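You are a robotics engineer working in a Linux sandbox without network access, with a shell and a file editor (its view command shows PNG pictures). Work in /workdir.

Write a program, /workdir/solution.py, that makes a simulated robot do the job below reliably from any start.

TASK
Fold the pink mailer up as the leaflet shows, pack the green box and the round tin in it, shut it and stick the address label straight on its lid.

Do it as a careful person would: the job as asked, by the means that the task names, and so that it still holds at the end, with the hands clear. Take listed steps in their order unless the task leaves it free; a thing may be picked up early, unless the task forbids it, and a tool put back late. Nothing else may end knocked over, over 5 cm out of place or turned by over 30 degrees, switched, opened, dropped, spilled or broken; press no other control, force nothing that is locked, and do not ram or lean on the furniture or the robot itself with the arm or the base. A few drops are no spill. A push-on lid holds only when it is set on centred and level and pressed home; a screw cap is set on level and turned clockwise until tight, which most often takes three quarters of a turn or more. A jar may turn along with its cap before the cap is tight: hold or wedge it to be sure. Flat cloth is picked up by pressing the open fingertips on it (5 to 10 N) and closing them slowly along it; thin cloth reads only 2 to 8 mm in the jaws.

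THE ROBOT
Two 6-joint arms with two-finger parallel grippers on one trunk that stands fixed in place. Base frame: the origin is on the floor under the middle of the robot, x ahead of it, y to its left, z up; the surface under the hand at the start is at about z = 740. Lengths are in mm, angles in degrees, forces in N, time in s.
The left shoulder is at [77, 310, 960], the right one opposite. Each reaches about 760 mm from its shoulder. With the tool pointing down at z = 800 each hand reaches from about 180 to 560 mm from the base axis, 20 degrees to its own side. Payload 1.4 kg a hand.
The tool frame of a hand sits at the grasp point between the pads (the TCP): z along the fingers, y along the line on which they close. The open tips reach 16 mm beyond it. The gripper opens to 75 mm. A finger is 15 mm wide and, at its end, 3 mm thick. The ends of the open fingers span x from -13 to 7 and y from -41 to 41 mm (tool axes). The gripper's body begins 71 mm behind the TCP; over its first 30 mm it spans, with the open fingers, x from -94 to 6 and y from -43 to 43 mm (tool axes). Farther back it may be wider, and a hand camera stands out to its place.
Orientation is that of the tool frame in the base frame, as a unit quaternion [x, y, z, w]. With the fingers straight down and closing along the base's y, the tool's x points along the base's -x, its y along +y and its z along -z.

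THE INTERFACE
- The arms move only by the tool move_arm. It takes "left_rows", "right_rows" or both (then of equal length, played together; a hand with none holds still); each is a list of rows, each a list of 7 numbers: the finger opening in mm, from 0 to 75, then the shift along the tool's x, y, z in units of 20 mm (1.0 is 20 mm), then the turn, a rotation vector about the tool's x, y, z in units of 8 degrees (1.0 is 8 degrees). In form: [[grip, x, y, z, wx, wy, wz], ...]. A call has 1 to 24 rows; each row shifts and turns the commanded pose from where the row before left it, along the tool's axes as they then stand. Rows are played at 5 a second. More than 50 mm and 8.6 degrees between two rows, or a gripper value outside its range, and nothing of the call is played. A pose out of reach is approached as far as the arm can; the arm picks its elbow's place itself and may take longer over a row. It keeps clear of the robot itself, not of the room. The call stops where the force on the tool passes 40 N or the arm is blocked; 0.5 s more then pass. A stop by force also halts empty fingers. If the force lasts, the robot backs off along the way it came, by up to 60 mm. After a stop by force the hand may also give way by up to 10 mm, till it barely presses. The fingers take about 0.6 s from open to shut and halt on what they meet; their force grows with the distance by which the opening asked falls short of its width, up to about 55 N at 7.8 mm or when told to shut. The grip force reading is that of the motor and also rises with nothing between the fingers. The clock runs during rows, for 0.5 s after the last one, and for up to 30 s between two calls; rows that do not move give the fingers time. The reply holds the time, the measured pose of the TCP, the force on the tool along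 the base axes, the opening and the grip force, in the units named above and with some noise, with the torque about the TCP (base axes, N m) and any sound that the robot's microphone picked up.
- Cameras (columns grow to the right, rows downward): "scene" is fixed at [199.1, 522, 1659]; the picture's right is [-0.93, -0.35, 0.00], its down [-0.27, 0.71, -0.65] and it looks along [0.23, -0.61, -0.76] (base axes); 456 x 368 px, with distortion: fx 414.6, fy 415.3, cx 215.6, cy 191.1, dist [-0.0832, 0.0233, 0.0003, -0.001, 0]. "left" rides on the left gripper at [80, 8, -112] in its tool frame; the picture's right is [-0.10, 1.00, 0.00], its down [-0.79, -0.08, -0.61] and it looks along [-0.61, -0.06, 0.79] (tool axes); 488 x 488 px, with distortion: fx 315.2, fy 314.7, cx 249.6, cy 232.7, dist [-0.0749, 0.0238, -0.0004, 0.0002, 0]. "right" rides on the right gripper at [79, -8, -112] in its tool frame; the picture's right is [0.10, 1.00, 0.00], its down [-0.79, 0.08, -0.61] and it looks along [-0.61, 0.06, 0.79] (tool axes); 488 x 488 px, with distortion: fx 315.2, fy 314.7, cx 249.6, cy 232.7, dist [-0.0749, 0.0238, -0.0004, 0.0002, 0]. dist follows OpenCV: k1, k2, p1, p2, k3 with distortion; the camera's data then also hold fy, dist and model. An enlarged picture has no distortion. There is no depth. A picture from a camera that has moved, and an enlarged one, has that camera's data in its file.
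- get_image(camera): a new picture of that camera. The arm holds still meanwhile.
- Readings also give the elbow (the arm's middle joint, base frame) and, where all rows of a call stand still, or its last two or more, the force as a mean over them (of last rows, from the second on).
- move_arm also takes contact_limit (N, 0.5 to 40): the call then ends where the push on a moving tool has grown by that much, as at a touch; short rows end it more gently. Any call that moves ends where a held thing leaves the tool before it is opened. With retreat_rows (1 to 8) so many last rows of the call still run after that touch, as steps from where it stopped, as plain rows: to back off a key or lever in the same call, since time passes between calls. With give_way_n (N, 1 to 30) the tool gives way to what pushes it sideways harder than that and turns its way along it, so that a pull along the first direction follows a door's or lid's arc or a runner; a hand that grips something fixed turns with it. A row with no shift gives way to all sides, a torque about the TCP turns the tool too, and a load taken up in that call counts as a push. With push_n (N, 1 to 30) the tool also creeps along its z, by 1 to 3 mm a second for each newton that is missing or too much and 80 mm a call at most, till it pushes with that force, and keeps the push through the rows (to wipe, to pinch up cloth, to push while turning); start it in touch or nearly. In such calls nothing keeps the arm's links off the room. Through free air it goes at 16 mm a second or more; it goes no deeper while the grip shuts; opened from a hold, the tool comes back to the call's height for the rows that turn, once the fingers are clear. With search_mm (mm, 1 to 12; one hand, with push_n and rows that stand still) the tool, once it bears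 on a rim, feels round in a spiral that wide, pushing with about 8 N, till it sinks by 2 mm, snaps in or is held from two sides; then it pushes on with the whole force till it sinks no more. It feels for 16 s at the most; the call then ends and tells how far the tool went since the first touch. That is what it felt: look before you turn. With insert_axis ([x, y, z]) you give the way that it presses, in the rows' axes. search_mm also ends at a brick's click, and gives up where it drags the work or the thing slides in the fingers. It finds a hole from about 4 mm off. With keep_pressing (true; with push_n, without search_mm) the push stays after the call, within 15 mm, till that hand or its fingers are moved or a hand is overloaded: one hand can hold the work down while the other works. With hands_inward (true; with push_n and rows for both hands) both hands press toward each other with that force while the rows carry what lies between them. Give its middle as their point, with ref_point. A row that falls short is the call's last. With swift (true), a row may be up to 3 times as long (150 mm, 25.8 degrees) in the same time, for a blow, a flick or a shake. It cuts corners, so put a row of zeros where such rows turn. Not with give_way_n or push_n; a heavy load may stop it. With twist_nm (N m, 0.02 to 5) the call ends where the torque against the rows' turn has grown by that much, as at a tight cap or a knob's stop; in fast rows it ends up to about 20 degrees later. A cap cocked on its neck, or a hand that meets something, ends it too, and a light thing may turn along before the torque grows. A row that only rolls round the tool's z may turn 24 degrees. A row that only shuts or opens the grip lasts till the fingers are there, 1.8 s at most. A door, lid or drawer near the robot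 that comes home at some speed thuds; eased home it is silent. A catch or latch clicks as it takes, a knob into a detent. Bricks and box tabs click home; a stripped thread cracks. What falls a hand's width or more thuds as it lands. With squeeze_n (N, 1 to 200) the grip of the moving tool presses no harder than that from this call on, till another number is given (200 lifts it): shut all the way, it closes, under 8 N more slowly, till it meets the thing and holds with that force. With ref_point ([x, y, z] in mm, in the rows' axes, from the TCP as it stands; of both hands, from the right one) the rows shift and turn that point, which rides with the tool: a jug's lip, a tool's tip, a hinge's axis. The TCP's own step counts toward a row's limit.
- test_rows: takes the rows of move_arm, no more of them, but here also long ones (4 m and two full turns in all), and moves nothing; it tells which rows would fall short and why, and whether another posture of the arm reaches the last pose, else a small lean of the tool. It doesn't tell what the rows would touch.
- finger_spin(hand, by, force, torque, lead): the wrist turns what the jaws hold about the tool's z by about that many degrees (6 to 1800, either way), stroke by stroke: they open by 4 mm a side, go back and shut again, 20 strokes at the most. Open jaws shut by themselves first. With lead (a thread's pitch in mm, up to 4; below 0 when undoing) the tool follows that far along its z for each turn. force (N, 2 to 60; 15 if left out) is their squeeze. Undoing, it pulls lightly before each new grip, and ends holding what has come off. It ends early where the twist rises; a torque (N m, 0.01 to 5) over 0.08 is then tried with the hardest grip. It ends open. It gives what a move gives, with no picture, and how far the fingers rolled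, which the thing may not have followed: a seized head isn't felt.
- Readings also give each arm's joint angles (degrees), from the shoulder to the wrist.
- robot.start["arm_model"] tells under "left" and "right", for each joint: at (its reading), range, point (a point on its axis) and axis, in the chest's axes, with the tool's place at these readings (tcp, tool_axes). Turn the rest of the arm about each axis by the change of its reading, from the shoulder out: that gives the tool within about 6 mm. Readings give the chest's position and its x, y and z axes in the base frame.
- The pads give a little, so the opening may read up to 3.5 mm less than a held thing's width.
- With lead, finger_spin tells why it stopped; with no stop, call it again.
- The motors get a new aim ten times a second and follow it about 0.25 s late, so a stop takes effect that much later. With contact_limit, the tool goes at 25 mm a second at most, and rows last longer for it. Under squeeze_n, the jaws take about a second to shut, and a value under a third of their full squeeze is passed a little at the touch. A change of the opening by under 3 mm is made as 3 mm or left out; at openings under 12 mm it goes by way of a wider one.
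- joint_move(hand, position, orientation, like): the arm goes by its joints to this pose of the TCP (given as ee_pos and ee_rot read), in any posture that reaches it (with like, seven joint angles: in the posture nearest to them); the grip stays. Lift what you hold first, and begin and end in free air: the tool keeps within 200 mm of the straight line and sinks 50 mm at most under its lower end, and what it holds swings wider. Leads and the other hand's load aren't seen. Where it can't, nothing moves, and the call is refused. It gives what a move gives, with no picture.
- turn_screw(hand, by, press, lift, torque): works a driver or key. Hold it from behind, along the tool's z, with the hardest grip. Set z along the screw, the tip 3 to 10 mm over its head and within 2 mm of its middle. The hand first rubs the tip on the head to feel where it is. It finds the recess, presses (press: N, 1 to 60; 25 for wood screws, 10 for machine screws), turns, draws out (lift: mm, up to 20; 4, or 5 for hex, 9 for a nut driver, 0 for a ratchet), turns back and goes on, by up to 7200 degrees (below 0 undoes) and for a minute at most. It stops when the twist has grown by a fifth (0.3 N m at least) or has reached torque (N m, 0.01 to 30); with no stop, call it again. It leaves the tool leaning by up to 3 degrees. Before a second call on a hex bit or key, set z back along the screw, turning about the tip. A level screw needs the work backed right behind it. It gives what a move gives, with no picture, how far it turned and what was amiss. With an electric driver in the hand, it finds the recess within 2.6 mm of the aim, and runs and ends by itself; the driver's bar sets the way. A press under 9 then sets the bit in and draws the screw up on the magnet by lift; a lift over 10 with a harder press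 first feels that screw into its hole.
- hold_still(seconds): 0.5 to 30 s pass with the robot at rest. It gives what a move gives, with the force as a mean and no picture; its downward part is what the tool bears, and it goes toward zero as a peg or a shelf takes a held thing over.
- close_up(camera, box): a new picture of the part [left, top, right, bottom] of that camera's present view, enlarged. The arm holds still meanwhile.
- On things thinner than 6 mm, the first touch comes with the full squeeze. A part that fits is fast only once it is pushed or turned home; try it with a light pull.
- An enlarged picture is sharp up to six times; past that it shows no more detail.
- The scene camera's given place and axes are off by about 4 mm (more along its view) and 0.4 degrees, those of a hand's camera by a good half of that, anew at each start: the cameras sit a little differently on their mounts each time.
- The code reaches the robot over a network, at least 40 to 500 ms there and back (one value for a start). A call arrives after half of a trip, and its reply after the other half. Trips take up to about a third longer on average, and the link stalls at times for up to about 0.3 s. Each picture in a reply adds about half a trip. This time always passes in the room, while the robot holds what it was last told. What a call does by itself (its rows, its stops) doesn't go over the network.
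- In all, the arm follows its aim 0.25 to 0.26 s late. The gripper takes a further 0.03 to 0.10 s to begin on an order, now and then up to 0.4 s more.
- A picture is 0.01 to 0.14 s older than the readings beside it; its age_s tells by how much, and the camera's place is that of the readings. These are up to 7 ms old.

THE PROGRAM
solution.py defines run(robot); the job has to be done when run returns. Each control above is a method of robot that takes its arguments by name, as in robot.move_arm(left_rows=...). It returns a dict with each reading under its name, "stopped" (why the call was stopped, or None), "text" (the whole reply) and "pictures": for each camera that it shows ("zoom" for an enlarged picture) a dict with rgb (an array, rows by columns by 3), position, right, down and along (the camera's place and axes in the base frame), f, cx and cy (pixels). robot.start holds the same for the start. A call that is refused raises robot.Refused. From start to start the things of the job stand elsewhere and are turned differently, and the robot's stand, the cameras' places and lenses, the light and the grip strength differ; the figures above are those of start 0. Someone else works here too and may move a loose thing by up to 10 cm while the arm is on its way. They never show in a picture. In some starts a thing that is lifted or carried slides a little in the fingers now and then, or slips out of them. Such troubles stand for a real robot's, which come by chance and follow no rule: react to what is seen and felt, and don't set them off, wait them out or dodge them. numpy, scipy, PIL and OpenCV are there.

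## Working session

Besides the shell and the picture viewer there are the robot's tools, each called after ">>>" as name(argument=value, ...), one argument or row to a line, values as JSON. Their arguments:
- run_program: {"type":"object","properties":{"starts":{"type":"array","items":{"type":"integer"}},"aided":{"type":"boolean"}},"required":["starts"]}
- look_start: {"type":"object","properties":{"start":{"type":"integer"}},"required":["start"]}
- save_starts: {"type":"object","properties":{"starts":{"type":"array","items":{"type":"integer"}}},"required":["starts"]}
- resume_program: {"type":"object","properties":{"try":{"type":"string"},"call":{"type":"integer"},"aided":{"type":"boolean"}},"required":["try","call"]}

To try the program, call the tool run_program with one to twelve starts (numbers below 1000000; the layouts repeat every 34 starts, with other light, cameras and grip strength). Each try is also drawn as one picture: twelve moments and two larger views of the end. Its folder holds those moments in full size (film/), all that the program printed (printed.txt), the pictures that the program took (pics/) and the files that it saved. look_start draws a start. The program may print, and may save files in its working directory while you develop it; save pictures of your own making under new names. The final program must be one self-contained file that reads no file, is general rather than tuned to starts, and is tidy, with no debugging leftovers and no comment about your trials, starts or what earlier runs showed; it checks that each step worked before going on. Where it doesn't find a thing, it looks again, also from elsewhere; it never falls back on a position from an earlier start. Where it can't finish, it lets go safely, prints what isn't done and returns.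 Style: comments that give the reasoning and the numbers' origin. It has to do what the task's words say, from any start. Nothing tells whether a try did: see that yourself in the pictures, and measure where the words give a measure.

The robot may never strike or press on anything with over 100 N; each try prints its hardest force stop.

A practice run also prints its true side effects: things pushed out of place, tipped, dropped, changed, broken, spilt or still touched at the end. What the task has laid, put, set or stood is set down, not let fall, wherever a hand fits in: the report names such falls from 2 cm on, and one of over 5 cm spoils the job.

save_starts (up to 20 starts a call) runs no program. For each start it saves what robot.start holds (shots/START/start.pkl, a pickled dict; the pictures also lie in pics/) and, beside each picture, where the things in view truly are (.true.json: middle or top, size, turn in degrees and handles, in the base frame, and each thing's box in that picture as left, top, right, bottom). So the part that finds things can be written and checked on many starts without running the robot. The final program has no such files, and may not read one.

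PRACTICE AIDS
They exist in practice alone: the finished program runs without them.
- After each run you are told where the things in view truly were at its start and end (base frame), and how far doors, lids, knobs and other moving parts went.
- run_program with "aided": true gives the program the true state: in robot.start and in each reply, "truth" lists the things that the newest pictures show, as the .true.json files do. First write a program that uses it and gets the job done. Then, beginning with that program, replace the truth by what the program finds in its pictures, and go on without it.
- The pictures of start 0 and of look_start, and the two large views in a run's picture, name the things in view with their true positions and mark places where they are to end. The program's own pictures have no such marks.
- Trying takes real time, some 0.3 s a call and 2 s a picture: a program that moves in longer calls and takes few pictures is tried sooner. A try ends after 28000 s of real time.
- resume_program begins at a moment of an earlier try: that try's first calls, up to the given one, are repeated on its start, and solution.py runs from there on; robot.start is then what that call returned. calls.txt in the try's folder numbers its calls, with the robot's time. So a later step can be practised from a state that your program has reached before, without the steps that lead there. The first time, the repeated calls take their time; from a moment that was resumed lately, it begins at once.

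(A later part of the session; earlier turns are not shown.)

```bash
cd /workdir; cat src/h_ways.py src/i_worker.py
```

```text
# ---------------------------------------------------------------------------- the hands' ways
# All are given for the left hand in the mailer's axes; the right hand does the mirror image.
# A crease keeps only a little over half of the angle it was bent to, so each is bent well past
# where it is to stay, and held there some seconds.

def along(angle):
    """The direction this far up from the u axis."""
    return vec(cosd(angle), 0, sind(angle))


def aside(angle):
    """The direction this far up from the v axis."""
    return vec(0, cosd(angle), sind(angle))


def touch(point, R, grip, finger, push=(0, 0, 0)):
    """One fingertip at the point: finger 1 is the rear or outer one, -1 the other."""
    arm = finger * grip / 2 * R[:, 1]
    return At(point - arm, R, grip, push, cross(arm, push))


BACK_CREASE, FRONT_CREASE, LID_CREASE = vec(54, 0, 1.4), vec(-54, 0, 1.4), vec(54, 0, 59.4)
WALL, LID = 58.0, 104.0  # height of the walls, length of the lid


def on_base(wall, press=0.0):
    """Holds the base down, clear of the other hand that raises this wall. While the lid swings over
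    the base, the hand stands on the side flap instead."""
    u, v, az, pitch, grip = {"back": (5, 55, 90, 15, 50), "front": (22, 58, 90, 42, 38), "lid": (-15, 178, 180, 10, 40)}[wall]
    return At((u, v, 6 - press / 8), held(az, pitch), grip, (0, 0, -press))


def pinch(press):
    """Lifts the lid of the flat blank by a good 10 degrees, which is as far as friction can be trusted.
    One fingertip presses the base, the other squeezes against the back ear's cut edge, and the hand
    leans over the first. The ear bends up too, so the hand is skewed by 11 degrees to bite with the
    finger's outer corner, which the rising edge cannot slip under.
    Gives the hand's place with open jaws, and the leaning way."""
    edge, across, hold = vec(109.5, 99, CARD / 2), rz(11)[:, 0], -press * UP
    inner, upright = edge + UP * CARD / 2 - 70 * across, ry(1.5) @ held(101, 3)
    way = []
    for angle in np.linspace(3, 19, 6):
        span = BACK_CREASE + ry(-angle) @ (edge - BACK_CREASE) - inner
        Q = ry(-1 - atand(span[2], span[0]))
        jaws = Q @ across * (span @ Q @ across) / 2
        way.append(At(inner + jaws - 2 * UP, Q @ upright, 30, hold, cross(-jaws, hold) + cross(span, 2 * along(90 + angle))))
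    return At(inner + 37.5 * across - 5 * UP, upright, 75, hold, cross(-20 * across, hold)), way


def under_wing(back, force=1.0, inward=0.0):
    """The lower finger under the lid's wing, with `force` times what it takes to hold the back wall at
    this angle. As the lid rises the hand rolls, until that finger stands behind the lid with only its
    tip touching; then it can slide `inward`. The lid's own crease gives some 10 degrees."""
    lid = back + force * np.interp(back, [12, 45], [0, 10])
    slant, dip, v, under = (np.interp(lid, [12, 35, 60, 85], values) for values in
                            ([-20, 5, 32, 45], [45, 30, 12, -10], [108, 100, 96, 92], [17, 14, 6, 1.4]))
    point = BACK_CREASE + WALL * along(back) + 64 * along(lid) + under * along(lid - 90) + [0, v - inward, 0]
    return touch(point, ry(-lid) @ rz(-slant) @ held(180, 0, dip - 90), np.interp(lid, [35, 85], [60, 45]), 1,
                 force * np.interp(back, [12, 80], [1, 2.2]) * along(lid + 90))


def on_lid(back, grip, lid=None, press=0.0, bend=0.0):
    """Astride the lid's middle, the back wall and the lid at these angles to the table. The hand presses
    down the wall and bends its foot (N mm); it does both at the lid's crease, which so stays straight."""
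    lid, crease = back if lid is None else lid, BACK_CREASE + WALL * along(back) + [0, 20, 0]
    tip, push = crease + 62 * along(lid) + [0, 42, 0], bend / WALL * along(back + 90) - press * along(back)
    return At(tip, held(90, 45, lid - 90), grip, push, cross(crease - tip, push))


def before_front(angle, force, gap=0.0):
    """The front finger's pad under the front wall's edge, and from 90 degrees on its tip on the wall."""
    depth, lean, pitch, grip = (np.interp(angle, [30, 55, 90, 135], values) for values in
                                ([29, 18, 15, 15], [-40, -14, 2, 10], [20, 35, 35, 35], [75, 50, 36, 36]))
    face, way, finger = along(90 - angle), along(-lean), along(90 - lean)
    point = FRONT_CREASE + [0, 35, 0] + 57.5 * along(180 - angle) - 1.4 * face - gap * way
    point -= depth * (finger if angle < 90 + lean else along(180 - angle))
    way = way + np.clip((face @ finger) / (face @ way), -0.8, 0.8) * finger  # friction carries the rest
    return touch(point, held(90, pitch, -lean), grip, -1, force * way / (way @ face))


def on_front(grip, press=0.0, angle=88):
    """Astride the upright front wall, near its top."""
    return At(FRONT_CREASE + [0, 45, 0] + 36 * along(180 - angle), held(90, 42, 90 - angle), grip, (0, 0, -press))


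def behind_flap(flap, mailer, angle, force=0.0, gap=0.0):
    """The shut fingers behind an ear or the wing, 38 mm from its crease, to sweep it inward."""
    if flap == "wing":
        root, face, R = LID_CREASE + [0, 77, 55], along(180), held(90, 60)
    else:
        lean, back = np.interp(angle, [0, 70], [5, 0]), flap == "back ear"
        wall = mailer.folds["back"] if back else 180 - mailer.folds["front"]
        root = (BACK_CREASE + 10 * along(wall) if back else FRONT_CREASE + 14 * along(wall)) + [0, 85, 0]
        face, R = along(wall + (90 if back else -90)), held(90, 46 if back else 32, lean)
    out, way = face * sind(angle) + aside(0) * cosd(angle), face * cosd(angle) - aside(0) * sind(angle)
    return At(root + 38 * out - (gap + np.interp(angle, [0, 45], [3.9, 6.4])) * way, R, 0, force * way * [1, 1, 0])


SIDE_CREASE = vec(0, 88.3, 1.4)


def outer_finger(v, z, lean, grip, push=(0, 0), u=-22, pitch=16, finger=1):
    """For the side wall the hand comes from the front and leans outward; push is inward and upward."""
    return touch(vec(u, v, z), held(180, pitch, -lean), grip, finger, (0, -push[0], push[1]))


def under_side(outer, reach, depth, lean, grip, force=0.0, **where):
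    """The outer finger's pad under the side flap, `reach` from its crease, the tip `depth` further in."""
    point = SIDE_CREASE + reach * aside(outer) + 1.4 * aside(outer - 90) - depth * aside(max(outer, 90 - lean))
    return outer_finger(*point[1:], lean, grip, force * vec(sind(outer), cosd(outer)), **where)


def on_side(outer, top, grip, force=0.0, pitch=17):
    """Astride the side flap at the strip that becomes the wall's top."""
    tip = SIDE_CREASE + WALL * aside(outer) + 2.5 * aside(outer + top) - [24, 0, 0]
    return At(tip, held(180, pitch, outer + top - 90), grip, force * aside(outer - 90))


# The outer finger stands the outer wall up while the inner one bends the flap over into the box;
# then the jaws close on both walls, and the inner wall's tabs go home in the base's slots.
ROLL_UP = [outer_finger(178, 120, 35, 10, finger=-1), outer_finger(180, 92, 42, 20, finger=-1),
           outer_finger(160, 66, 46, 40, finger=-1), outer_finger(153, 28, 46, 50),
           under_side(44, WALL, 15, 46, 50, 1), under_side(60, WALL, 12, 46, 50, 2),
           under_side(75, WALL, 11, 44, 50, 2.5, pitch=19), under_side(90, WALL, 10, 38, 48, 3, u=-16, pitch=21)]
ROLL_IN = [outer_finger(90, z, lean, grip, push, u=-16, pitch=21) for z, lean, grip, push in (
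    (45, 20, 44, (2, -2)), (36, 8, 44, (1, -2)), (26, 0, 37, (0, -1.5)), (14, 0, 32, (0, 0)), (14, 0, 20, (0, 0)), (15, 0, 10, (0, 0)))]


def on_roll(z, grip, press=0.0):
    return At((-14, 85, z), held(180, 20), grip, (0, 0, -press))


def on_tuck(tuck, grip, press=0.0, share=0.0, pitch=15):
    """Astride the tuck flap of the upright lid. With share 1 the hand bends the tuck's crease with
    250 N mm, and leans on the lid so that the lid's own crease stays as it is."""
    lid = 90 + 6 * share
    ridge = LID_CREASE + [0, 26, 0] + LID * along(lid)
    tip, push = ridge + 35 * along(lid + tuck), -press * along(lid) - share * along(lid + 90)
    return At(tip, held(90, pitch, lid + tuck - 90), grip, push, cross(ridge - tip, push) - [0, 250 * share, 0])


def over_ridge(lid, tuck, lean, grip, on_tuck=0.0, on_lid=0.0, squeezed=0.0, reach=36):
    """The jaws over the ridge between lid and tuck, the front fingertip on the tuck. It gives both
    creases these torques (N mm), until the jaws' squeeze takes the tuck's over (squeezed = 1)."""
    bearing = 90 + lid + tuck
    point = LID_CREASE + [0, 26, 0] + LID * along(90 + lid) + reach * along(bearing) + 1.4 * along(bearing - 90)
    across = on_tuck / reach
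    lengthwise = (on_lid - across * (reach + LID * cosd(tuck))) / (LID * sind(max(tuck, 20)))
    at = touch(point, held(90, 15, lean), grip, -1, (1 - squeezed) * (across * along(bearing + 90) + lengthwise * along(bearing)))
    return at.but(push=at.push - UP * squeezed * on_lid / max(54 - at.tip[0], 40))


def atop_lid(lid, lean, grip, force):
    """The rear fingertip on the lid, 72 mm from its crease."""
    point = LID_CREASE + [0, 26, 0] + 72 * along(90 + lid) + 1.4 * along(lid)
    return touch(point, held(90, 15, lean), grip, 1, force * along(180 + lid))


# The tuck must point back at the lid by 115 degrees or so to pass inside the front wall.
SHUTTING = [[over_ridge(6, 50, 0, 60, 60, 110), over_ridge(12, 62, 0, 60, 150, 200), over_ridge(18, 76, 0, 60, 230, 230),
             over_ridge(25, 95, -2, 52, 250, 250)],
            [over_ridge(28, 112, -2, 42, 220, 250, 0.5, 32)] + [over_ridge(34, 118, 2, 34, 220, 230, 1, 32)] * 2,
            [over_ridge(lid, tuck, lean, 34, 250, 200, 1, 32) for lid, tuck, lean in ((48, 118, 16), (60, 118, 28), (71, 116, 36))],
            [atop_lid(72, 25, 48, 3.5), atop_lid(74, 5, 60, 4), atop_lid(80, -4, 60, 4)], [atop_lid(90, -6, 60, 7)]]


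def at_label(depth, z, grip, lean=60):
    """In the label's axes: the fingertips this far in from its near edge, the hand laid back."""
    return At((depth - 40, 0, z), held(90, 0, lean), grip)


# ---------------------------------------------------------------------------- getting about

def mirrored(side, az, pitch=0.0, lean=0.0):
    """held() for the left hand, or its mirror image for the right."""
    return held(SIGN[side] * az, pitch, SIGN[side] * lean)


def shortfall(value, wanted):
    return np.maximum(wanted - value, 0)


class Worker:
    """The hands, with what is known of the mailer and the bench, and safe ways to move them."""

    def __init__(self, robot):
        self.hands, self.mailer = Hands(robot), None
        self.bench = Bench(np.full(len(Bench.CELLS), 90.0))
        self.load = {side: np.zeros((0, 4)) for side in SIDES}  # spheres of what a hand holds, in its axes

    def gaps(self, side, q, grip):
        """An arm's gaps to the table, the stand, the other arm, the bench's things and the mailer."""
        chain = self.hands.arm[side].real(q)
        load = self.load[side][:, :3] @ inverse(chain[1]) + chain[0][:, None]
        spheres = np.concatenate([hand_at(*chain[:2], grip), np.dstack([load, np.tile(self.load[side][:, 3], (len(q), 1))]),
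                                  links_at(*chain)], 1)
        return np.stack([(spheres[..., 2] - spheres[..., 3]).min(1) - TABLE,
                         body_gap(arm_at(self.hands.arm[side].chain(q), grip)),
                         sphere_gap(spheres, self.hands.spheres(OTHER[side])) - 10,
                         self.bench.gap(spheres),
                         self.mailer.gap(spheres) if self.mailer else np.full(len(q), 99)], 1)

    def play(self, tracks, **options):
        """Plays tracks to their end. Card that springs out of the jaws stops a call like a thing that is
        lost; then both hands take their ways up again, and the pictures tell later what came of it."""
        hands = self.hands
        for _ in range(4):
            ways = {side: tracks[side].way if side in tracks else [hands.goal[side]] for side in SIDES}
            left, why = hands.play(tracks, **options)
            if not why:
                for side in tracks:
                    if not hands.goal[side].push.any() and self.gaps(side, hands.joints(side)[None], [hands.width(side)]).min() > 3:
                        hands.retrim(side)
                return
            if "left the tool" not in why:
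                break
            done = max(len(track.way) for track in tracks.values()) - left
            tracks = {side: hands.track(side, way[min(done, len(way) - 1):], 200) for side, way in ways.items()}
        raise Failed(why)

    def go(self, side, way, speed=120, **options):
        self.play({side: self.hands.track(side, way, speed)}, **options)

    def haul(self, side, at, speed, within):
        """Goes to a point against friction. What the soft arm falls short by is added to its aim."""
        lead = np.zeros(3)
        for _ in range(4):
            self.go(side, [at.but(tip=at.tip + lead)], speed)
            miss = (at.tip - self.hands.pose(side)[0]) * [1, 1, 0]
            if norm(miss) < within:
                break
            lead += miss * min(1, 15 / norm(miss))

    def travel(self, side, goal):
        """Takes a hand through free air, by its joints: directly, or by a detour if that is clearer."""
        hands, arm, start = self.hands, self.hands.arm[side], self.hands.goal[side]
        best = None
        for x, y, z in ((0, 0, 0), (0, 0, 50), (0, 60, 40), (0, 0, 120), (0, 130, 70), (50, 60, 100), (-60, 60, 110),
                        (0, 70, 190), (0, 200, 140), (60, 0, 200)):
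            detour = [start.off(x, SIGN[side] * y, z), goal.off(x, SIGN[side] * y, z)]
            for vias in ([detour[:1], detour[1:], detour] if z else [[]]):
                way = [start] + vias + [goal]
                corners = arm.solve(stack(way, "tip"), stack(way, "R"))
                if vias and arm.margin(corners[1:-1]).min() < 2:
                    continue
                # A row takes at most 45 mm, or 11 degrees of a joint.
                steps = np.maximum(norm(np.diff(stack(way, "tip"), axis=0)) / 45, np.abs(np.diff(corners, axis=0)).max(1) / 11)
                marks = np.r_[0, np.cumsum(np.ceil(steps + 1e-3))]
                rows = np.arange(marks[-1] + 1)
                q = np.stack([np.interp(rows, marks, joint) for joint in corners.T], 1)
                grip = np.interp(rows, [0, marks[-1]], [start.grip, goal.grip])
                # 25 mm all round, but near its ends no more than they have.
                gaps = self.gaps(side, q, grip)
                wanted = np.minimum(np.minimum(gaps[0] + 5 * rows[:, None], gaps[-1] + 5 * rows[::-1, None]) - 3, 25)
                lack = shortfall(gaps, wanted).max()
                if best is None or len(rows) + 1.5 * lack < best[0]:
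                    best = len(rows) + 1.5 * lack, lack, q[1:], grip[1:], shortfall(gaps, np.minimum(wanted, 0)).max()
            if best[1] < 4:
                break
        _, _, q, grip, clash = best
        if clash > 5 or arm.margin(q[-1]) < 0:
            raise Failed(f"the {side} hand has no free way to {np.round(goal.tip)}")
        p, R = arm.real(q)[:2]
        self.play({side: Track(arm, [At(*pose) for pose in zip(p + TIP * R[..., 2], R, grip)][:-1] + [goal.off()], q)})
        if side in hands.adrift:
            hands.anchor(side)

    def face(self, side, target, az, pitch, lean=0, distance=340):
        """Takes a hand to a free pose, as near to this one as may be, from which its camera sees the
        target. The gripper fills the picture's lower part, so the aim is 24 degrees off the tool's axis."""
        k = grid([0, -20, 20], [1, 0.6, 0.2], [1, 0.85, 1.2], [0, -60, 60], [0, 60, 120])
        R = mirrored(side, az + k[:, 0], pitch * k[:, 1], lean * k[:, 1])
        tips = target + np.c_[k[:, 3], SIGN[side] * k[:, 4], 0 * k[:, 4]]
        tips -= apply(R, vec(80, 0, -112 - TIP) + np.outer(distance * k[:, 2], [-0.41, 0, 0.91]))
        q = self.hands.arm[side].solve(tips, R)
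        cost = np.abs(k - k[0]) @ [0.15, 10, 15, 0.06, 0.06] + 3 * shortfall(self.hands.arm[side].margin(q), 8)
        near = cost.argsort()[:60]
        lack = shortfall(self.gaps(side, q[near], np.full(len(near), 75.0)), 25).sum(1)
        best = near[(cost[near] + 2 * lack).argmin()]
        with suppress(Failed):  # the view from where the hand gets to may still serve
            self.travel(side, At(tips[best], R[best], 75))

    def park(self, side):
        self.travel(side, At((270, 390 * SIGN[side], TABLE + 220), mirrored(side, 180, 8), 75))

    def find_blank(self):
        """Looks for the flat blank all over the bench with both hands' cameras, if need be from
        several places. Gives the sights that show it."""
        places = grid(np.arange(170, 500, 22), np.arange(-220, 240, 22), np.arange(-56, 57, 8))
        for x, y, az in ((300, 210, 105), (240, 230, 135), (370, 230, 95), (300, 330, 95)):
            for side in sorted(SIDES, key=lambda side: SIGN[side] * self.hands.goal[side].tip[1]):
                self.travel(side, At((x, SIGN[side] * y, TABLE + 230), mirrored(side, az, 10), 75))
            views = [self.hands.view(side) for side in SIDES]
            for view in views:
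                self.mailer = search([view], Mailer((0, 0, TABLE), np.eye(3)), places)
                if self.sight(view)[1].support > 0.7:
                    return [self.sight(view) for view in views]
        raise Failed("the flat mailer is nowhere to be seen")

    def sight(self, view):
        """A hand's view with the flat blank fitted to it, free in all six ways."""
        guess = search([view], self.mailer, around(self.mailer.place, 40, 8, 6, 3))
        return view, fit([view], guess, free=(25, 25, 25, 5, 5, 5), gates=(20, 16, 12, 9, 6, 4, 3, 2, 1.5))

    def settle(self, sights):
        """Calibrates the arms with these sights, and fits the blank to each of them anew."""
        place, misfits = calibrate(self.hands.arm, [s for s in sights if s[1].support > 0.6], self.mailer.place)
        self.mailer = self.mailer.placed(*place)
        for k, (view, _) in enumerate(sights):
            view.eye, view.R = self.hands.arm[view.side].camera(view.joints, view.mount)
            sights[k] = view, fit([view], self.mailer, free=(25, 25, 25, 5, 5, 5))
        for side in SIDES:
            self.hands.goal[side] = At(*self.hands.pose(side), self.hands.goal[side].grip)
        return misfits

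    def learn_arms(self):
        """The hands lie degrees off from where the motors read them. The flat blank is a pattern of known
        size, so views of it from postures like those of the work tell the joints' errors."""
        hands, sights = self.hands, self.find_blank()
        self.settle(sights)
        self.bench = Bench(90 + 2 * ((Bench.CELLS - self.mailer.at(270, 0, 0)) @ self.mailer.R[:, 0]).clip(0))

        def watch(sides):
            for side in sides:
                self.face(side, self.mailer.at(30, 60 * SIGN[side], 0), 115, 18, distance=380)

        for side in SIDES:
            self.park(OTHER[side])
            for pose in ((90, 32, -28), (100, 3, -35), (60, 12, 5), (90, 32, 35), (100, 0, 45), (135, 10, 15),
                         (180, 8, 30), (185, 22, 0), (180, 12, -42)):
                self.face(side, self.mailer.at(45, 0, 0), *pose)
                sights.append(self.sight(hands.view(side)))
            self.settle(sights)
        self.park("right")
        watch(SIDES)
        sights += [self.sight(hands.view(side)) for side in SIDES]
        self.settle(sights)
        return sights, self.settle(sights)
```

```bash
cd /workdir; cat src/a_core.py src/b_shape.py src/c_model.py
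```

```text
import re
from contextlib import suppress

import cv2
import numpy as np
from scipy.ndimage import distance_transform_edt, map_coordinates
from scipy.optimize import least_squares
from scipy.spatial import cKDTree
from scipy.spatial.transform import Rotation

SIDES = ("left", "right")
SIGN = {"left": 1, "right": -1}
OTHER = {"left": "right", "right": "left"}
UP = np.array([0.0, 0.0, 1.0])
TABLE = 740.0
TIP = 16.0  # the fingertips reach this far beyond the TCP


class Failed(Exception):
    """A step that cannot be finished; the text says why."""


# ---------------------------------------------------------------------------- geometry
# All of it works on single values and on stacks of them. Angles are in degrees.

def vec(*x):
    return np.array(x, float)


def norm(v):
    return np.linalg.norm(v, axis=-1)


def unit(v):
    return v / np.maximum(norm(v), 1e-9)[..., None]


def cross(a, b):
    a, b = np.asarray(a, float), np.asarray(b, float)
    return a[..., [1, 2, 0]] * b[..., [2, 0, 1]] - a[..., [2, 0, 1]] * b[..., [1, 2, 0]]


def apply(R, v):
    return (R @ np.asarray(v, float)[..., None])[..., 0]


def inverse(R):
    return np.swapaxes(R, -1, -2)


def sind(a):
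    return np.sin(np.radians(a))


def cosd(a):
    return np.cos(np.radians(a))


def atand(y, x):
    return np.degrees(np.arctan2(y, x))


def wrap(a, period=360):
    return (a + period / 2) % period - period / 2


def turn(rotvec):
    """Rotation matrix of a rotation vector."""
    w = np.radians(np.asarray(rotvec, float))
    a = norm(w)[..., None, None] / np.pi
    K = cross(np.eye(3), w[..., None, :])
    return np.eye(3) + np.sinc(a) * K + 0.5 * np.sinc(a / 2) ** 2 * (K @ K)


def turn_of(R):
    return Rotation.from_matrix(R).as_rotvec(degrees=True)


def rx(a):
    return turn(np.multiply.outer(a, [1, 0, 0]))


def ry(a):
    return turn(np.multiply.outer(a, [0, 1, 0]))


def rz(a):
    return turn(np.multiply.outer(a, UP))


def held(az, pitch=0.0, lean=0.0):
    """A hand's orientation: fingers down with the camera's side facing the bearing az, then its top
    tipped by pitch towards that side, and the whole leant by lean towards az + 90."""
    return rz(az) @ rx(-lean) @ ry(pitch) @ np.diag([1.0, -1.0, -1.0])


def grid(*axes):
    return np.stack(np.meshgrid(*axes, indexing="ij"), -1).reshape(-1, len(axes)).astype(float)


# ---------------------------------------------------------------------------- the arms

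class Arm:
    """One arm's kinematics: as the motors read it, and as it truly stands."""

    USED = [0, 1, 3, 4, 5, 6]  # the third of the seven listed joints does not move
    # The errors that calibration finds, with the spread expected of each: joint zeros (degrees),
    # sag (degrees per N m of gravity), play towards the side that gravity pulls to (degrees),
    # the mount's tilt and shift, and the camera's turn and shift on the gripper.
    SPREAD = np.r_[[1.5] * 3, [3.5] * 3, 0.01, 0.06, 0.1, 0.15, 0.15, 0.01, [0.03] * 3, [0.1] * 3,
                   0.4, 0.5, 0.1, [10.0] * 3, [0.25] * 3, [2.0] * 3]
    USUAL = np.r_[[0.0] * 6, 0.0, 0.03, 0.05, 0.25, 0.2, 0.0, [0.0] * 3, [0.1] * 3,
                  0.0, -0.7, 0.0, [0.0] * 9]
    STIFFNESS = vec(80, 80, 80, 10, 10, 10)  # N m per radian, from the joints' lag under a push

    def __init__(self, start, side):
        model, chest = start["arm_model"][side], np.array(start["chest position"], float)
        self.at = np.array(model["at"])[self.USED]
        self.range = np.array(model["range"])[self.USED]
        self.points = np.array(model["point"])[self.USED] + chest
        self.axes = unit(np.array(model["axis"])[self.USED])
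        self.tcp = np.array(model["tcp"]) + chest
        self.tool = Rotation.from_matrix(np.array(model["tool_axes"]).T).as_matrix()
        self.errors = self.USUAL.copy()
        # With the upper arm upright and the rest pointing ahead, the links' sizes can be read off.
        p, R, P, A = self.chain(vec(0, 0, 90, 0, 90, 0))
        wrist = vec(P[4, 0], P[4, 1], P[5, 2])
        self.wrist = R.T @ (wrist - p)
        self.shoulder = P[1, 0] - P[0, 0], P[1, 2]
        self.links = norm(P[2] - P[1]), norm(P[3] - P[2]), wrist[0] - P[3, 0]
        self.bend = atand(P[3, 2] - P[2, 2], P[3, 0] - P[2, 0])
        self.sense = np.sign([A[0, 2], A[4, 2], A[5, 0]])

    def chain(self, q):
        """TCP, tool axes, and each joint's point and axis at the joint readings q."""
        steps = turn(self.axes * (q - self.at)[..., None])
        R, t, points, axes = np.eye(3), np.zeros(q.shape[:-1] + (3,)), [], []
        for k, (point, axis) in enumerate(zip(self.points, self.axes)):
            points.append(R @ point + t)
            R = R @ steps[..., k, :, :]
            axes.append(R @ axis)
            t = points[-1] - R @ point
        return R @ self.tcp + t, R @ self.tool, np.stack(points, -2), np.stack(axes, -2)

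    def real(self, q, errors=None):
        """Like chain, with the calibrated errors. The links' masses are rough; calibration scales them."""
        e = self.errors if errors is None else errors
        p, R, P, A = self.chain(q)
        middles = np.concatenate([(P[..., :4, :] + P[..., 1:5, :]) / 2, P[..., 5:, :],
                                  (p + R @ vec(-38, 0, -100))[..., None, :]], -2)
        borne = np.triu(np.ones((6, 6))) * 9.81e-3 * vec(0, 1.3, 1.0, 0.45, 0.4, 0.7)
        load = (A * cross(borne @ middles - P * borne.sum(1)[:, None], -UP)).sum(-1)
        p, R, P, A = self.chain(q + e[:6] + e[6:12] * load + e[12:18] * np.tanh(load / 0.05))
        Q = turn(e[18:21])
        t = self.points[0] + e[21:24] - Q @ self.points[0]
        return p @ Q.T + t, Q @ R, P @ Q.T + t, A @ Q.T

    def camera(self, q, mount, errors=None):
        """The true place and axes of the hand's camera, from its given ones in the tool's axes."""
        e = self.errors if errors is None else errors
        p, R = self.real(q, e)[:2]
        return p + apply(R, mount[0] + e[27:30]), R @ turn(e[24:27]) @ mount[1]

    def ideal(self, p, R):
        """Joint angles of the faultless arm, elbow up. A pose too far off gets an overstretched elbow."""
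        upper, fore, hand = self.links
        wrist = p + R @ self.wrist - self.points[0] * [1, 1, 0]
        bearing = atand(wrist[..., 1], wrist[..., 0])
        L = rz(-bearing) @ R
        pitch, yaw = atand(L[..., 0, 2], L[..., 2, 2]) % 360, np.degrees(np.arcsin(L[..., 1, 2].clip(-1, 1)))
        x = apply(rz(-yaw) @ ry(90 - pitch), L[..., 0])
        out = norm(wrist[..., :2]) - hand * sind(pitch) - self.shoulder[0]
        up = wrist[..., 2] - hand * cosd(pitch) - self.shoulder[1]
        cosine = (out ** 2 + up ** 2 - upper ** 2 - fore ** 2) / (2 * upper * fore)
        elbow = np.degrees(np.arccos(cosine.clip(-1, 1)))
        lift = atand(out, up) - atand(fore * sind(elbow), upper + fore * cosd(elbow))
        elbow = elbow + self.bend
        return np.stack([self.sense[0] * bearing, lift, elbow - 100 * (cosine - 1).clip(0),
                         wrap(pitch - lift - elbow), 90 + self.sense[1] * yaw,
                         self.sense[2] * atand(x[..., 1], -x[..., 2])], -1)

    def solve(self, tip, R, rounds=4):
        """Joint readings at which the fingertips truly have this pose."""
        q = wanted = self.ideal(tip - TIP * R[..., 2], R)
        for _ in range(rounds):
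            q = q + wrap(wanted - self.ideal(*self.real(q)[:2])).clip(-12, 12)
        return np.where(wanted[..., 2:3] < self.bend + 8, wanted, q)

    def lead(self, q, push, twist=(0, 0, 0)):
        """The joints are springs: for a force at the fingertips the command must run ahead this far."""
        p, R, P, A = self.chain(q)
        torque = apply(cross(A, (p + TIP * R[..., 2])[..., None, :] - P), push) + apply(A, twist)
        return np.degrees(torque / 1000 / self.STIFFNESS)

    def allowed(self, q):
        """The nearest joint angles that the arm can take."""
        return q.clip(np.maximum(self.range[:, 0] + 0.5, [-360, -360, self.bend + 6, -360, -360, -360]), self.range[:, 1] - 0.5)

    def margin(self, q):
        """Degrees left to the nearest joint stop; a nearly straight elbow counts as one."""
        stops = np.minimum(q - self.range[:, 0], self.range[:, 1] - q).min(-1)
        return np.minimum(stops, (q[..., 2] - self.bend - 12) / 2)


def hand_spheres(opening):
    """The gripper as spheres (x, y, z, radius) in tool axes, from its given size and its outline."""
    out = []
    for z, back, thick in ((12, -7, 3), (4, -14, 4), (-6, -23, 5.5), (-18, -33, 8), (-30, -44, 12),
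                           (-43, -58, 17), (-57, -90, 23)):
        r = max(thick / 2, 2.5)
        for x in np.linspace(6 - r, back + r, int((6 - back) / max(1.6 * r, 9)) + 1):
            out += [(x, s * (opening + thick) / 2, z, r) for s in (-1, 1)]
    out += [(x, y, -77, 11) for x in np.linspace(-84, -4, 5) for y in np.linspace(-33, 33, 4)]
    out += [(-44, 0, z, 30) for z in (-105, -130, -155, -180)] + [(-84, 0, -97, 15)]
    out += [(x, 0, -122, 7) for x in (0, 15, 30, 45, 60)] + [(88, 0, -120, 17)]
    return np.array(out, float)


SHUT, SPREADING = hand_spheres(0), hand_spheres(1) - hand_spheres(0)


def hand_at(p, R, opening):
    spheres = SHUT + np.multiply.outer(opening, SPREADING)
    centres = spheres[..., :3] @ inverse(R) + p[..., None, :]
    return np.concatenate([centres, np.broadcast_to(SHUT[:, 3:], centres.shape[:-1] + (1,))], -1)


def links_at(p, R, P, A):
    """Spheres of the wrist's motors, the forearm, the elbow and the upper arm, from what Arm.chain gives."""
    elbow, knuckle, axis = P[..., 2, :], P[..., 3, :], A[..., 3, :]
    wrist = p + R @ vec(-44, 0, -167)
    out, ridge = unit(P[..., 4, :] - wrist), unit(cross(knuckle - elbow, axis))
    spheres = [(wrist + out * d, 34) for d in (50, 68)] + [(knuckle + axis * d, 34) for d in (-12, 12)]
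    spheres += [((wrist + out * 55) * (1 - f) + (knuckle + out * 25) * f, 26) for f in (0.5, 0.9)]
    spheres += [((elbow + ridge * 45) * (1 - f) + knuckle * f, 36) for f in np.linspace(0.1, 0.85, 6)]
    spheres += [(elbow * (1 - f) + P[..., 1, :] * f, 48) for f in np.linspace(-0.15, 1, 6)]
    return np.stack([np.concatenate([c, np.full(c.shape[:-1] + (1,), r)], -1) for c, r in spheres], -2)


def arm_at(chain, opening):
    return np.concatenate([hand_at(chain[0], chain[1], opening), links_at(*chain)], -2)


def sphere_gap(a, b):
    squares = (a[..., :3] ** 2).sum(-1)[..., None] + (b[..., :3] ** 2).sum(-1)[..., None, :] - 2 * a[..., :3] @ inverse(b[..., :3])
    return (np.sqrt(squares.clip(0)) - a[..., :, None, 3] - b[..., None, :, 3]).min((-1, -2))


def corner_gap(beyond, spheres):
    """Least gap of spheres whose middles lie so far beyond each face of a square-edged body."""
    return (norm(np.maximum(beyond, 0)) + np.minimum(beyond.max(-1), 0) - spheres[..., 3]).min(-1)


def body_gap(spheres):
    """An arm's gap to where the robot refuses to go, as test_rows reports it: the stand (x < 155 and
    z < 852), the post on its axis, and 10 mm round the arm's own shoulder."""
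    return np.min([corner_gap(spheres[..., :-2, [0, 2]] - [155, 852], spheres[..., :-2, :]),
                   (norm(spheres[..., :2]) - spheres[..., 3]).min(-1),
                   sphere_gap(spheres[..., :-14, :], spheres[..., -3:, :]) - 10], 0)


class Block:
    """A level box: its middle, the bearing of its first side, and its size."""

    def __init__(self, centre, yaw, size):
        self.centre, self.yaw, self.size = np.array(centre, float), yaw, np.array(size, float)

    def at(self, *offset):
        return self.centre + rz(self.yaw) @ offset

    def gap(self, spheres):
        return corner_gap(np.abs((spheres[..., :3] - self.centre) @ rz(self.yaw)) - self.size / 2, spheres)


# ---------------------------------------------------------------------------- the mailer
# Its own axes: u runs towards the lid, v to the left, z up, from the table under the base's middle.

CARD = 2.8  # thickness of the board


class Panel:
    """A convex piece of the flat blank, hinged to its parent along a line through `hinge`."""

    def __init__(self, parent, hinge, out, outline):
        self.parent, self.hinge, self.out = parent, vec(*hinge, CARD / 2), vec(*out, 0)
        self.axis = cross(self.out, UP)
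        corners = np.c_[outline, np.full(len(outline), CARD / 2)]
        if cross(corners, np.roll(corners, -1, 0))[:, 2].sum() < 0:
            corners = corners[::-1]
        sides = np.roll(corners, -1, 0) - corners
        self.corners, self.normals = corners, unit(cross(sides, UP))
        self.offsets = (corners * self.normals).sum(1)
        steps = [(k, (np.arange(n) + 0.5) / n) for k, n in enumerate(np.round(norm(sides) / 6).astype(int)) if n]
        self.rim = np.vstack([corners[k] + np.outer(f, sides[k]) for k, f in steps])
        self.rim_normals = np.vstack([np.tile(self.normals[k], (len(f), 1)) for k, f in steps])
        face = grid(np.arange(-108, 270, 18), np.arange(-207, 210, 18), [CARD / 2])
        self.face = face[self.beside(face) < -2]

    def beside(self, points):
        """How far points of the flat blank lie outside this panel."""
        return (points @ self.normals.T - self.offsets).max(-1)


def blank():
    """The panels, measured on pictures of the flat blank."""
    def both(half):
        return half + [(u, -v) for u, v in half[::-1]]

    rounding = [(250 + 18.5 * cosd(a), 54 + 18.5 * sind(a)) for a in np.linspace(90, 0, 5)]
    panels = {
        "base": Panel(None, (0, 0), (1, 0), both([(-54, 88.3), (54, 88.3)])),
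        "front": Panel("base", (-54, 0), (-1, 0), both([(-111.5, 85.3), (-54, 85.3)])),
        "back": Panel("base", (54, 0), (1, 0), both([(54, 85.3), (111.8, 85.3)])),
        "lid": Panel("back", (112, 0), (1, 0), both([(112, 77.5), (216, 77.5)])),
        "tuck": Panel("lid", (216, 0), (1, 0), both([(216, 72.5)] + rounding)),
    }
    ear = [(57, 85.3), (57, 131), (61, 135), (94.5, 135), (108.5, 110.3), (110.3, 85.3)]
    wing = [(114, 77.5), (119, 92), (126, 102), (136, 110.5), (159, 126), (193, 126), (209, 77.5)]
    for side, s in SIGN.items():
        for name, parent, crease, outline in (
                ("front ear", "front", 85, [(-u, v) for u, v in ear]),
                ("back ear", "back", 85, ear),
                ("wing", "lid", 77, wing),
                ("outer", "base", 88.3, [(-55.5, 88.3), (-55.5, 146.3), (55.5, 146.3), (55.5, 88.3)]),
                ("top", side + " outer", 146.3, [(-51.2, 146.3), (-51, 153.1), (51, 153.1), (51.2, 146.3)]),
                ("inner", side + " top", 153.1, [(-51, 153.1), (-48.4, 209.4), (48.4, 209.4), (51, 153.1)])):
            panels[f"{side} {name}"] = Panel(parent, (0, s * crease), (0, s), [(u, s * v) for u, v in outline])
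    for name, panel in panels.items():
        # A rim point is on a cut edge unless the panel's parent or child goes on from there.
        kin = [p for n, p in panels.items() if n == panel.parent or p.parent == name]
        panel.cut = np.min([p.beside(panel.rim + panel.rim_normals) for p in kin], 0) > 0
        panel.line = [name] + (panels[panel.parent].line if panel.parent else [])
    return panels


PANELS = blank()


class Mailer:
    """Where the mailer's base lies, and how far each crease is folded (degrees from flat)."""

    def __init__(self, origin, R, folds=None):
        self.origin, self.R = np.array(origin, float), R
        self.folds = {name: 0.0 for name in PANELS} | (folds or {})
        self.yaw = atand(R[1, 0], R[0, 0])
        # For each panel (R, t), which take a point of the flat blank to where it now is.
        self.frames = {}
        creases = turn([panel.axis * self.folds[name] for name, panel in PANELS.items()])
        for (name, panel), crease in zip(PANELS.items(), creases):
            Q, t = self.frames.get(panel.parent, (R, self.origin))
            self.frames[name] = Q @ crease, t + (Q - Q @ crease) @ panel.hinge

    def folded(self, folds):
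        return Mailer(self.origin, self.R, self.folds | folds)

    def placed(self, x, y, yaw):
        return Mailer((x, y, TABLE), rz(yaw), self.folds)

    @property
    def place(self):
        return vec(*self.origin[:2], self.yaw)

    def at(self, *point):
        return self.origin + self.R @ point

    def spot(self, name, u, v):
        """Where this point of the flat blank now is."""
        R, t = self.frames[name]
        return R @ [u, v, CARD / 2] + t

    def points(self, kind):
        """All the panels' rim or face points."""
        return np.vstack([getattr(PANELS[name], kind) @ R.T + t for name, (R, t) in self.frames.items()])

    def gap(self, spheres):
        gaps = []
        for name, (R, t) in self.frames.items():
            p = (spheres[..., :3] - t) @ R
            gaps.append(np.hypot(np.maximum(PANELS[name].beside(p), 0), p[..., 2] - CARD / 2) - spheres[..., 3])
        return np.min(gaps, 0).min(-1) - CARD / 2

    def hits(self, eye, points):
        """For each panel and point: how far before the point the ray from the eye meets the panel
        (below 0: behind the point; NaN: it misses)."""
        out = []
        for name, (R, t) in self.frames.items():
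            start, way = (eye - t) @ R, (points - eye) @ R
            share = (CARD / 2 + np.sign(start[2]) * CARD / 2 - start[2]) / (way[:, 2] + 1e-9)
            inside = (PANELS[name].beside(start + share[:, None] * way) < 0) & (share > 0)
            out.append(np.where(inside, (1 - share) * norm(way), np.nan))
        return np.array(out)

    def edges(self, eye):
        """Where pink ends, seen from the eye: along the silhouette, and on both sides of a cut edge,
        whose flutes are cream. Gives points, ways out of the pink, and each one's panel number."""
        rim, out, face, cut, owner = (np.concatenate(part) for part in zip(*[
            (p.rim @ R.T + t, p.rim_normals @ R.T, np.tile(R[:, 2], (len(p.rim), 1)), p.cut, np.full(len(p.rim), k))
            for k, (p, (R, t)) in enumerate(zip(PANELS.values(), self.frames.values()))]))
        sight = unit(eye - rim)
        facing = (face * sight).sum(1)
        near = rim + face * np.sign(facing)[:, None] * CARD / 2
        far = 2 * rim - near
        across = unit(cross(cross(face, out), sight))
        across *= np.sign((across * out).sum(1))[:, None]
        others = np.arange(len(PANELS))[:, None] != owner
        shown = ~((self.hits(eye, near) > 2) & others).any(0) & (np.abs(facing) > 0.2)
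        cream = cut & ((out * sight).sum(1) > 0.45)
        beyond = np.where(others, self.hits(eye, np.where(cream[:, None], far, near) + 2.5 * across), np.nan)
        backed, covered = np.isfinite(beyond).any(0), (beyond > -2.5).any(0)
        first, second = shown & (cream | ~backed) & ~covered, shown & cream & backed & ~covered
        return (np.vstack([near[first], far[second]]), np.vstack([across[first], -across[second]]),
                np.r_[owner[first], owner[second]])
```

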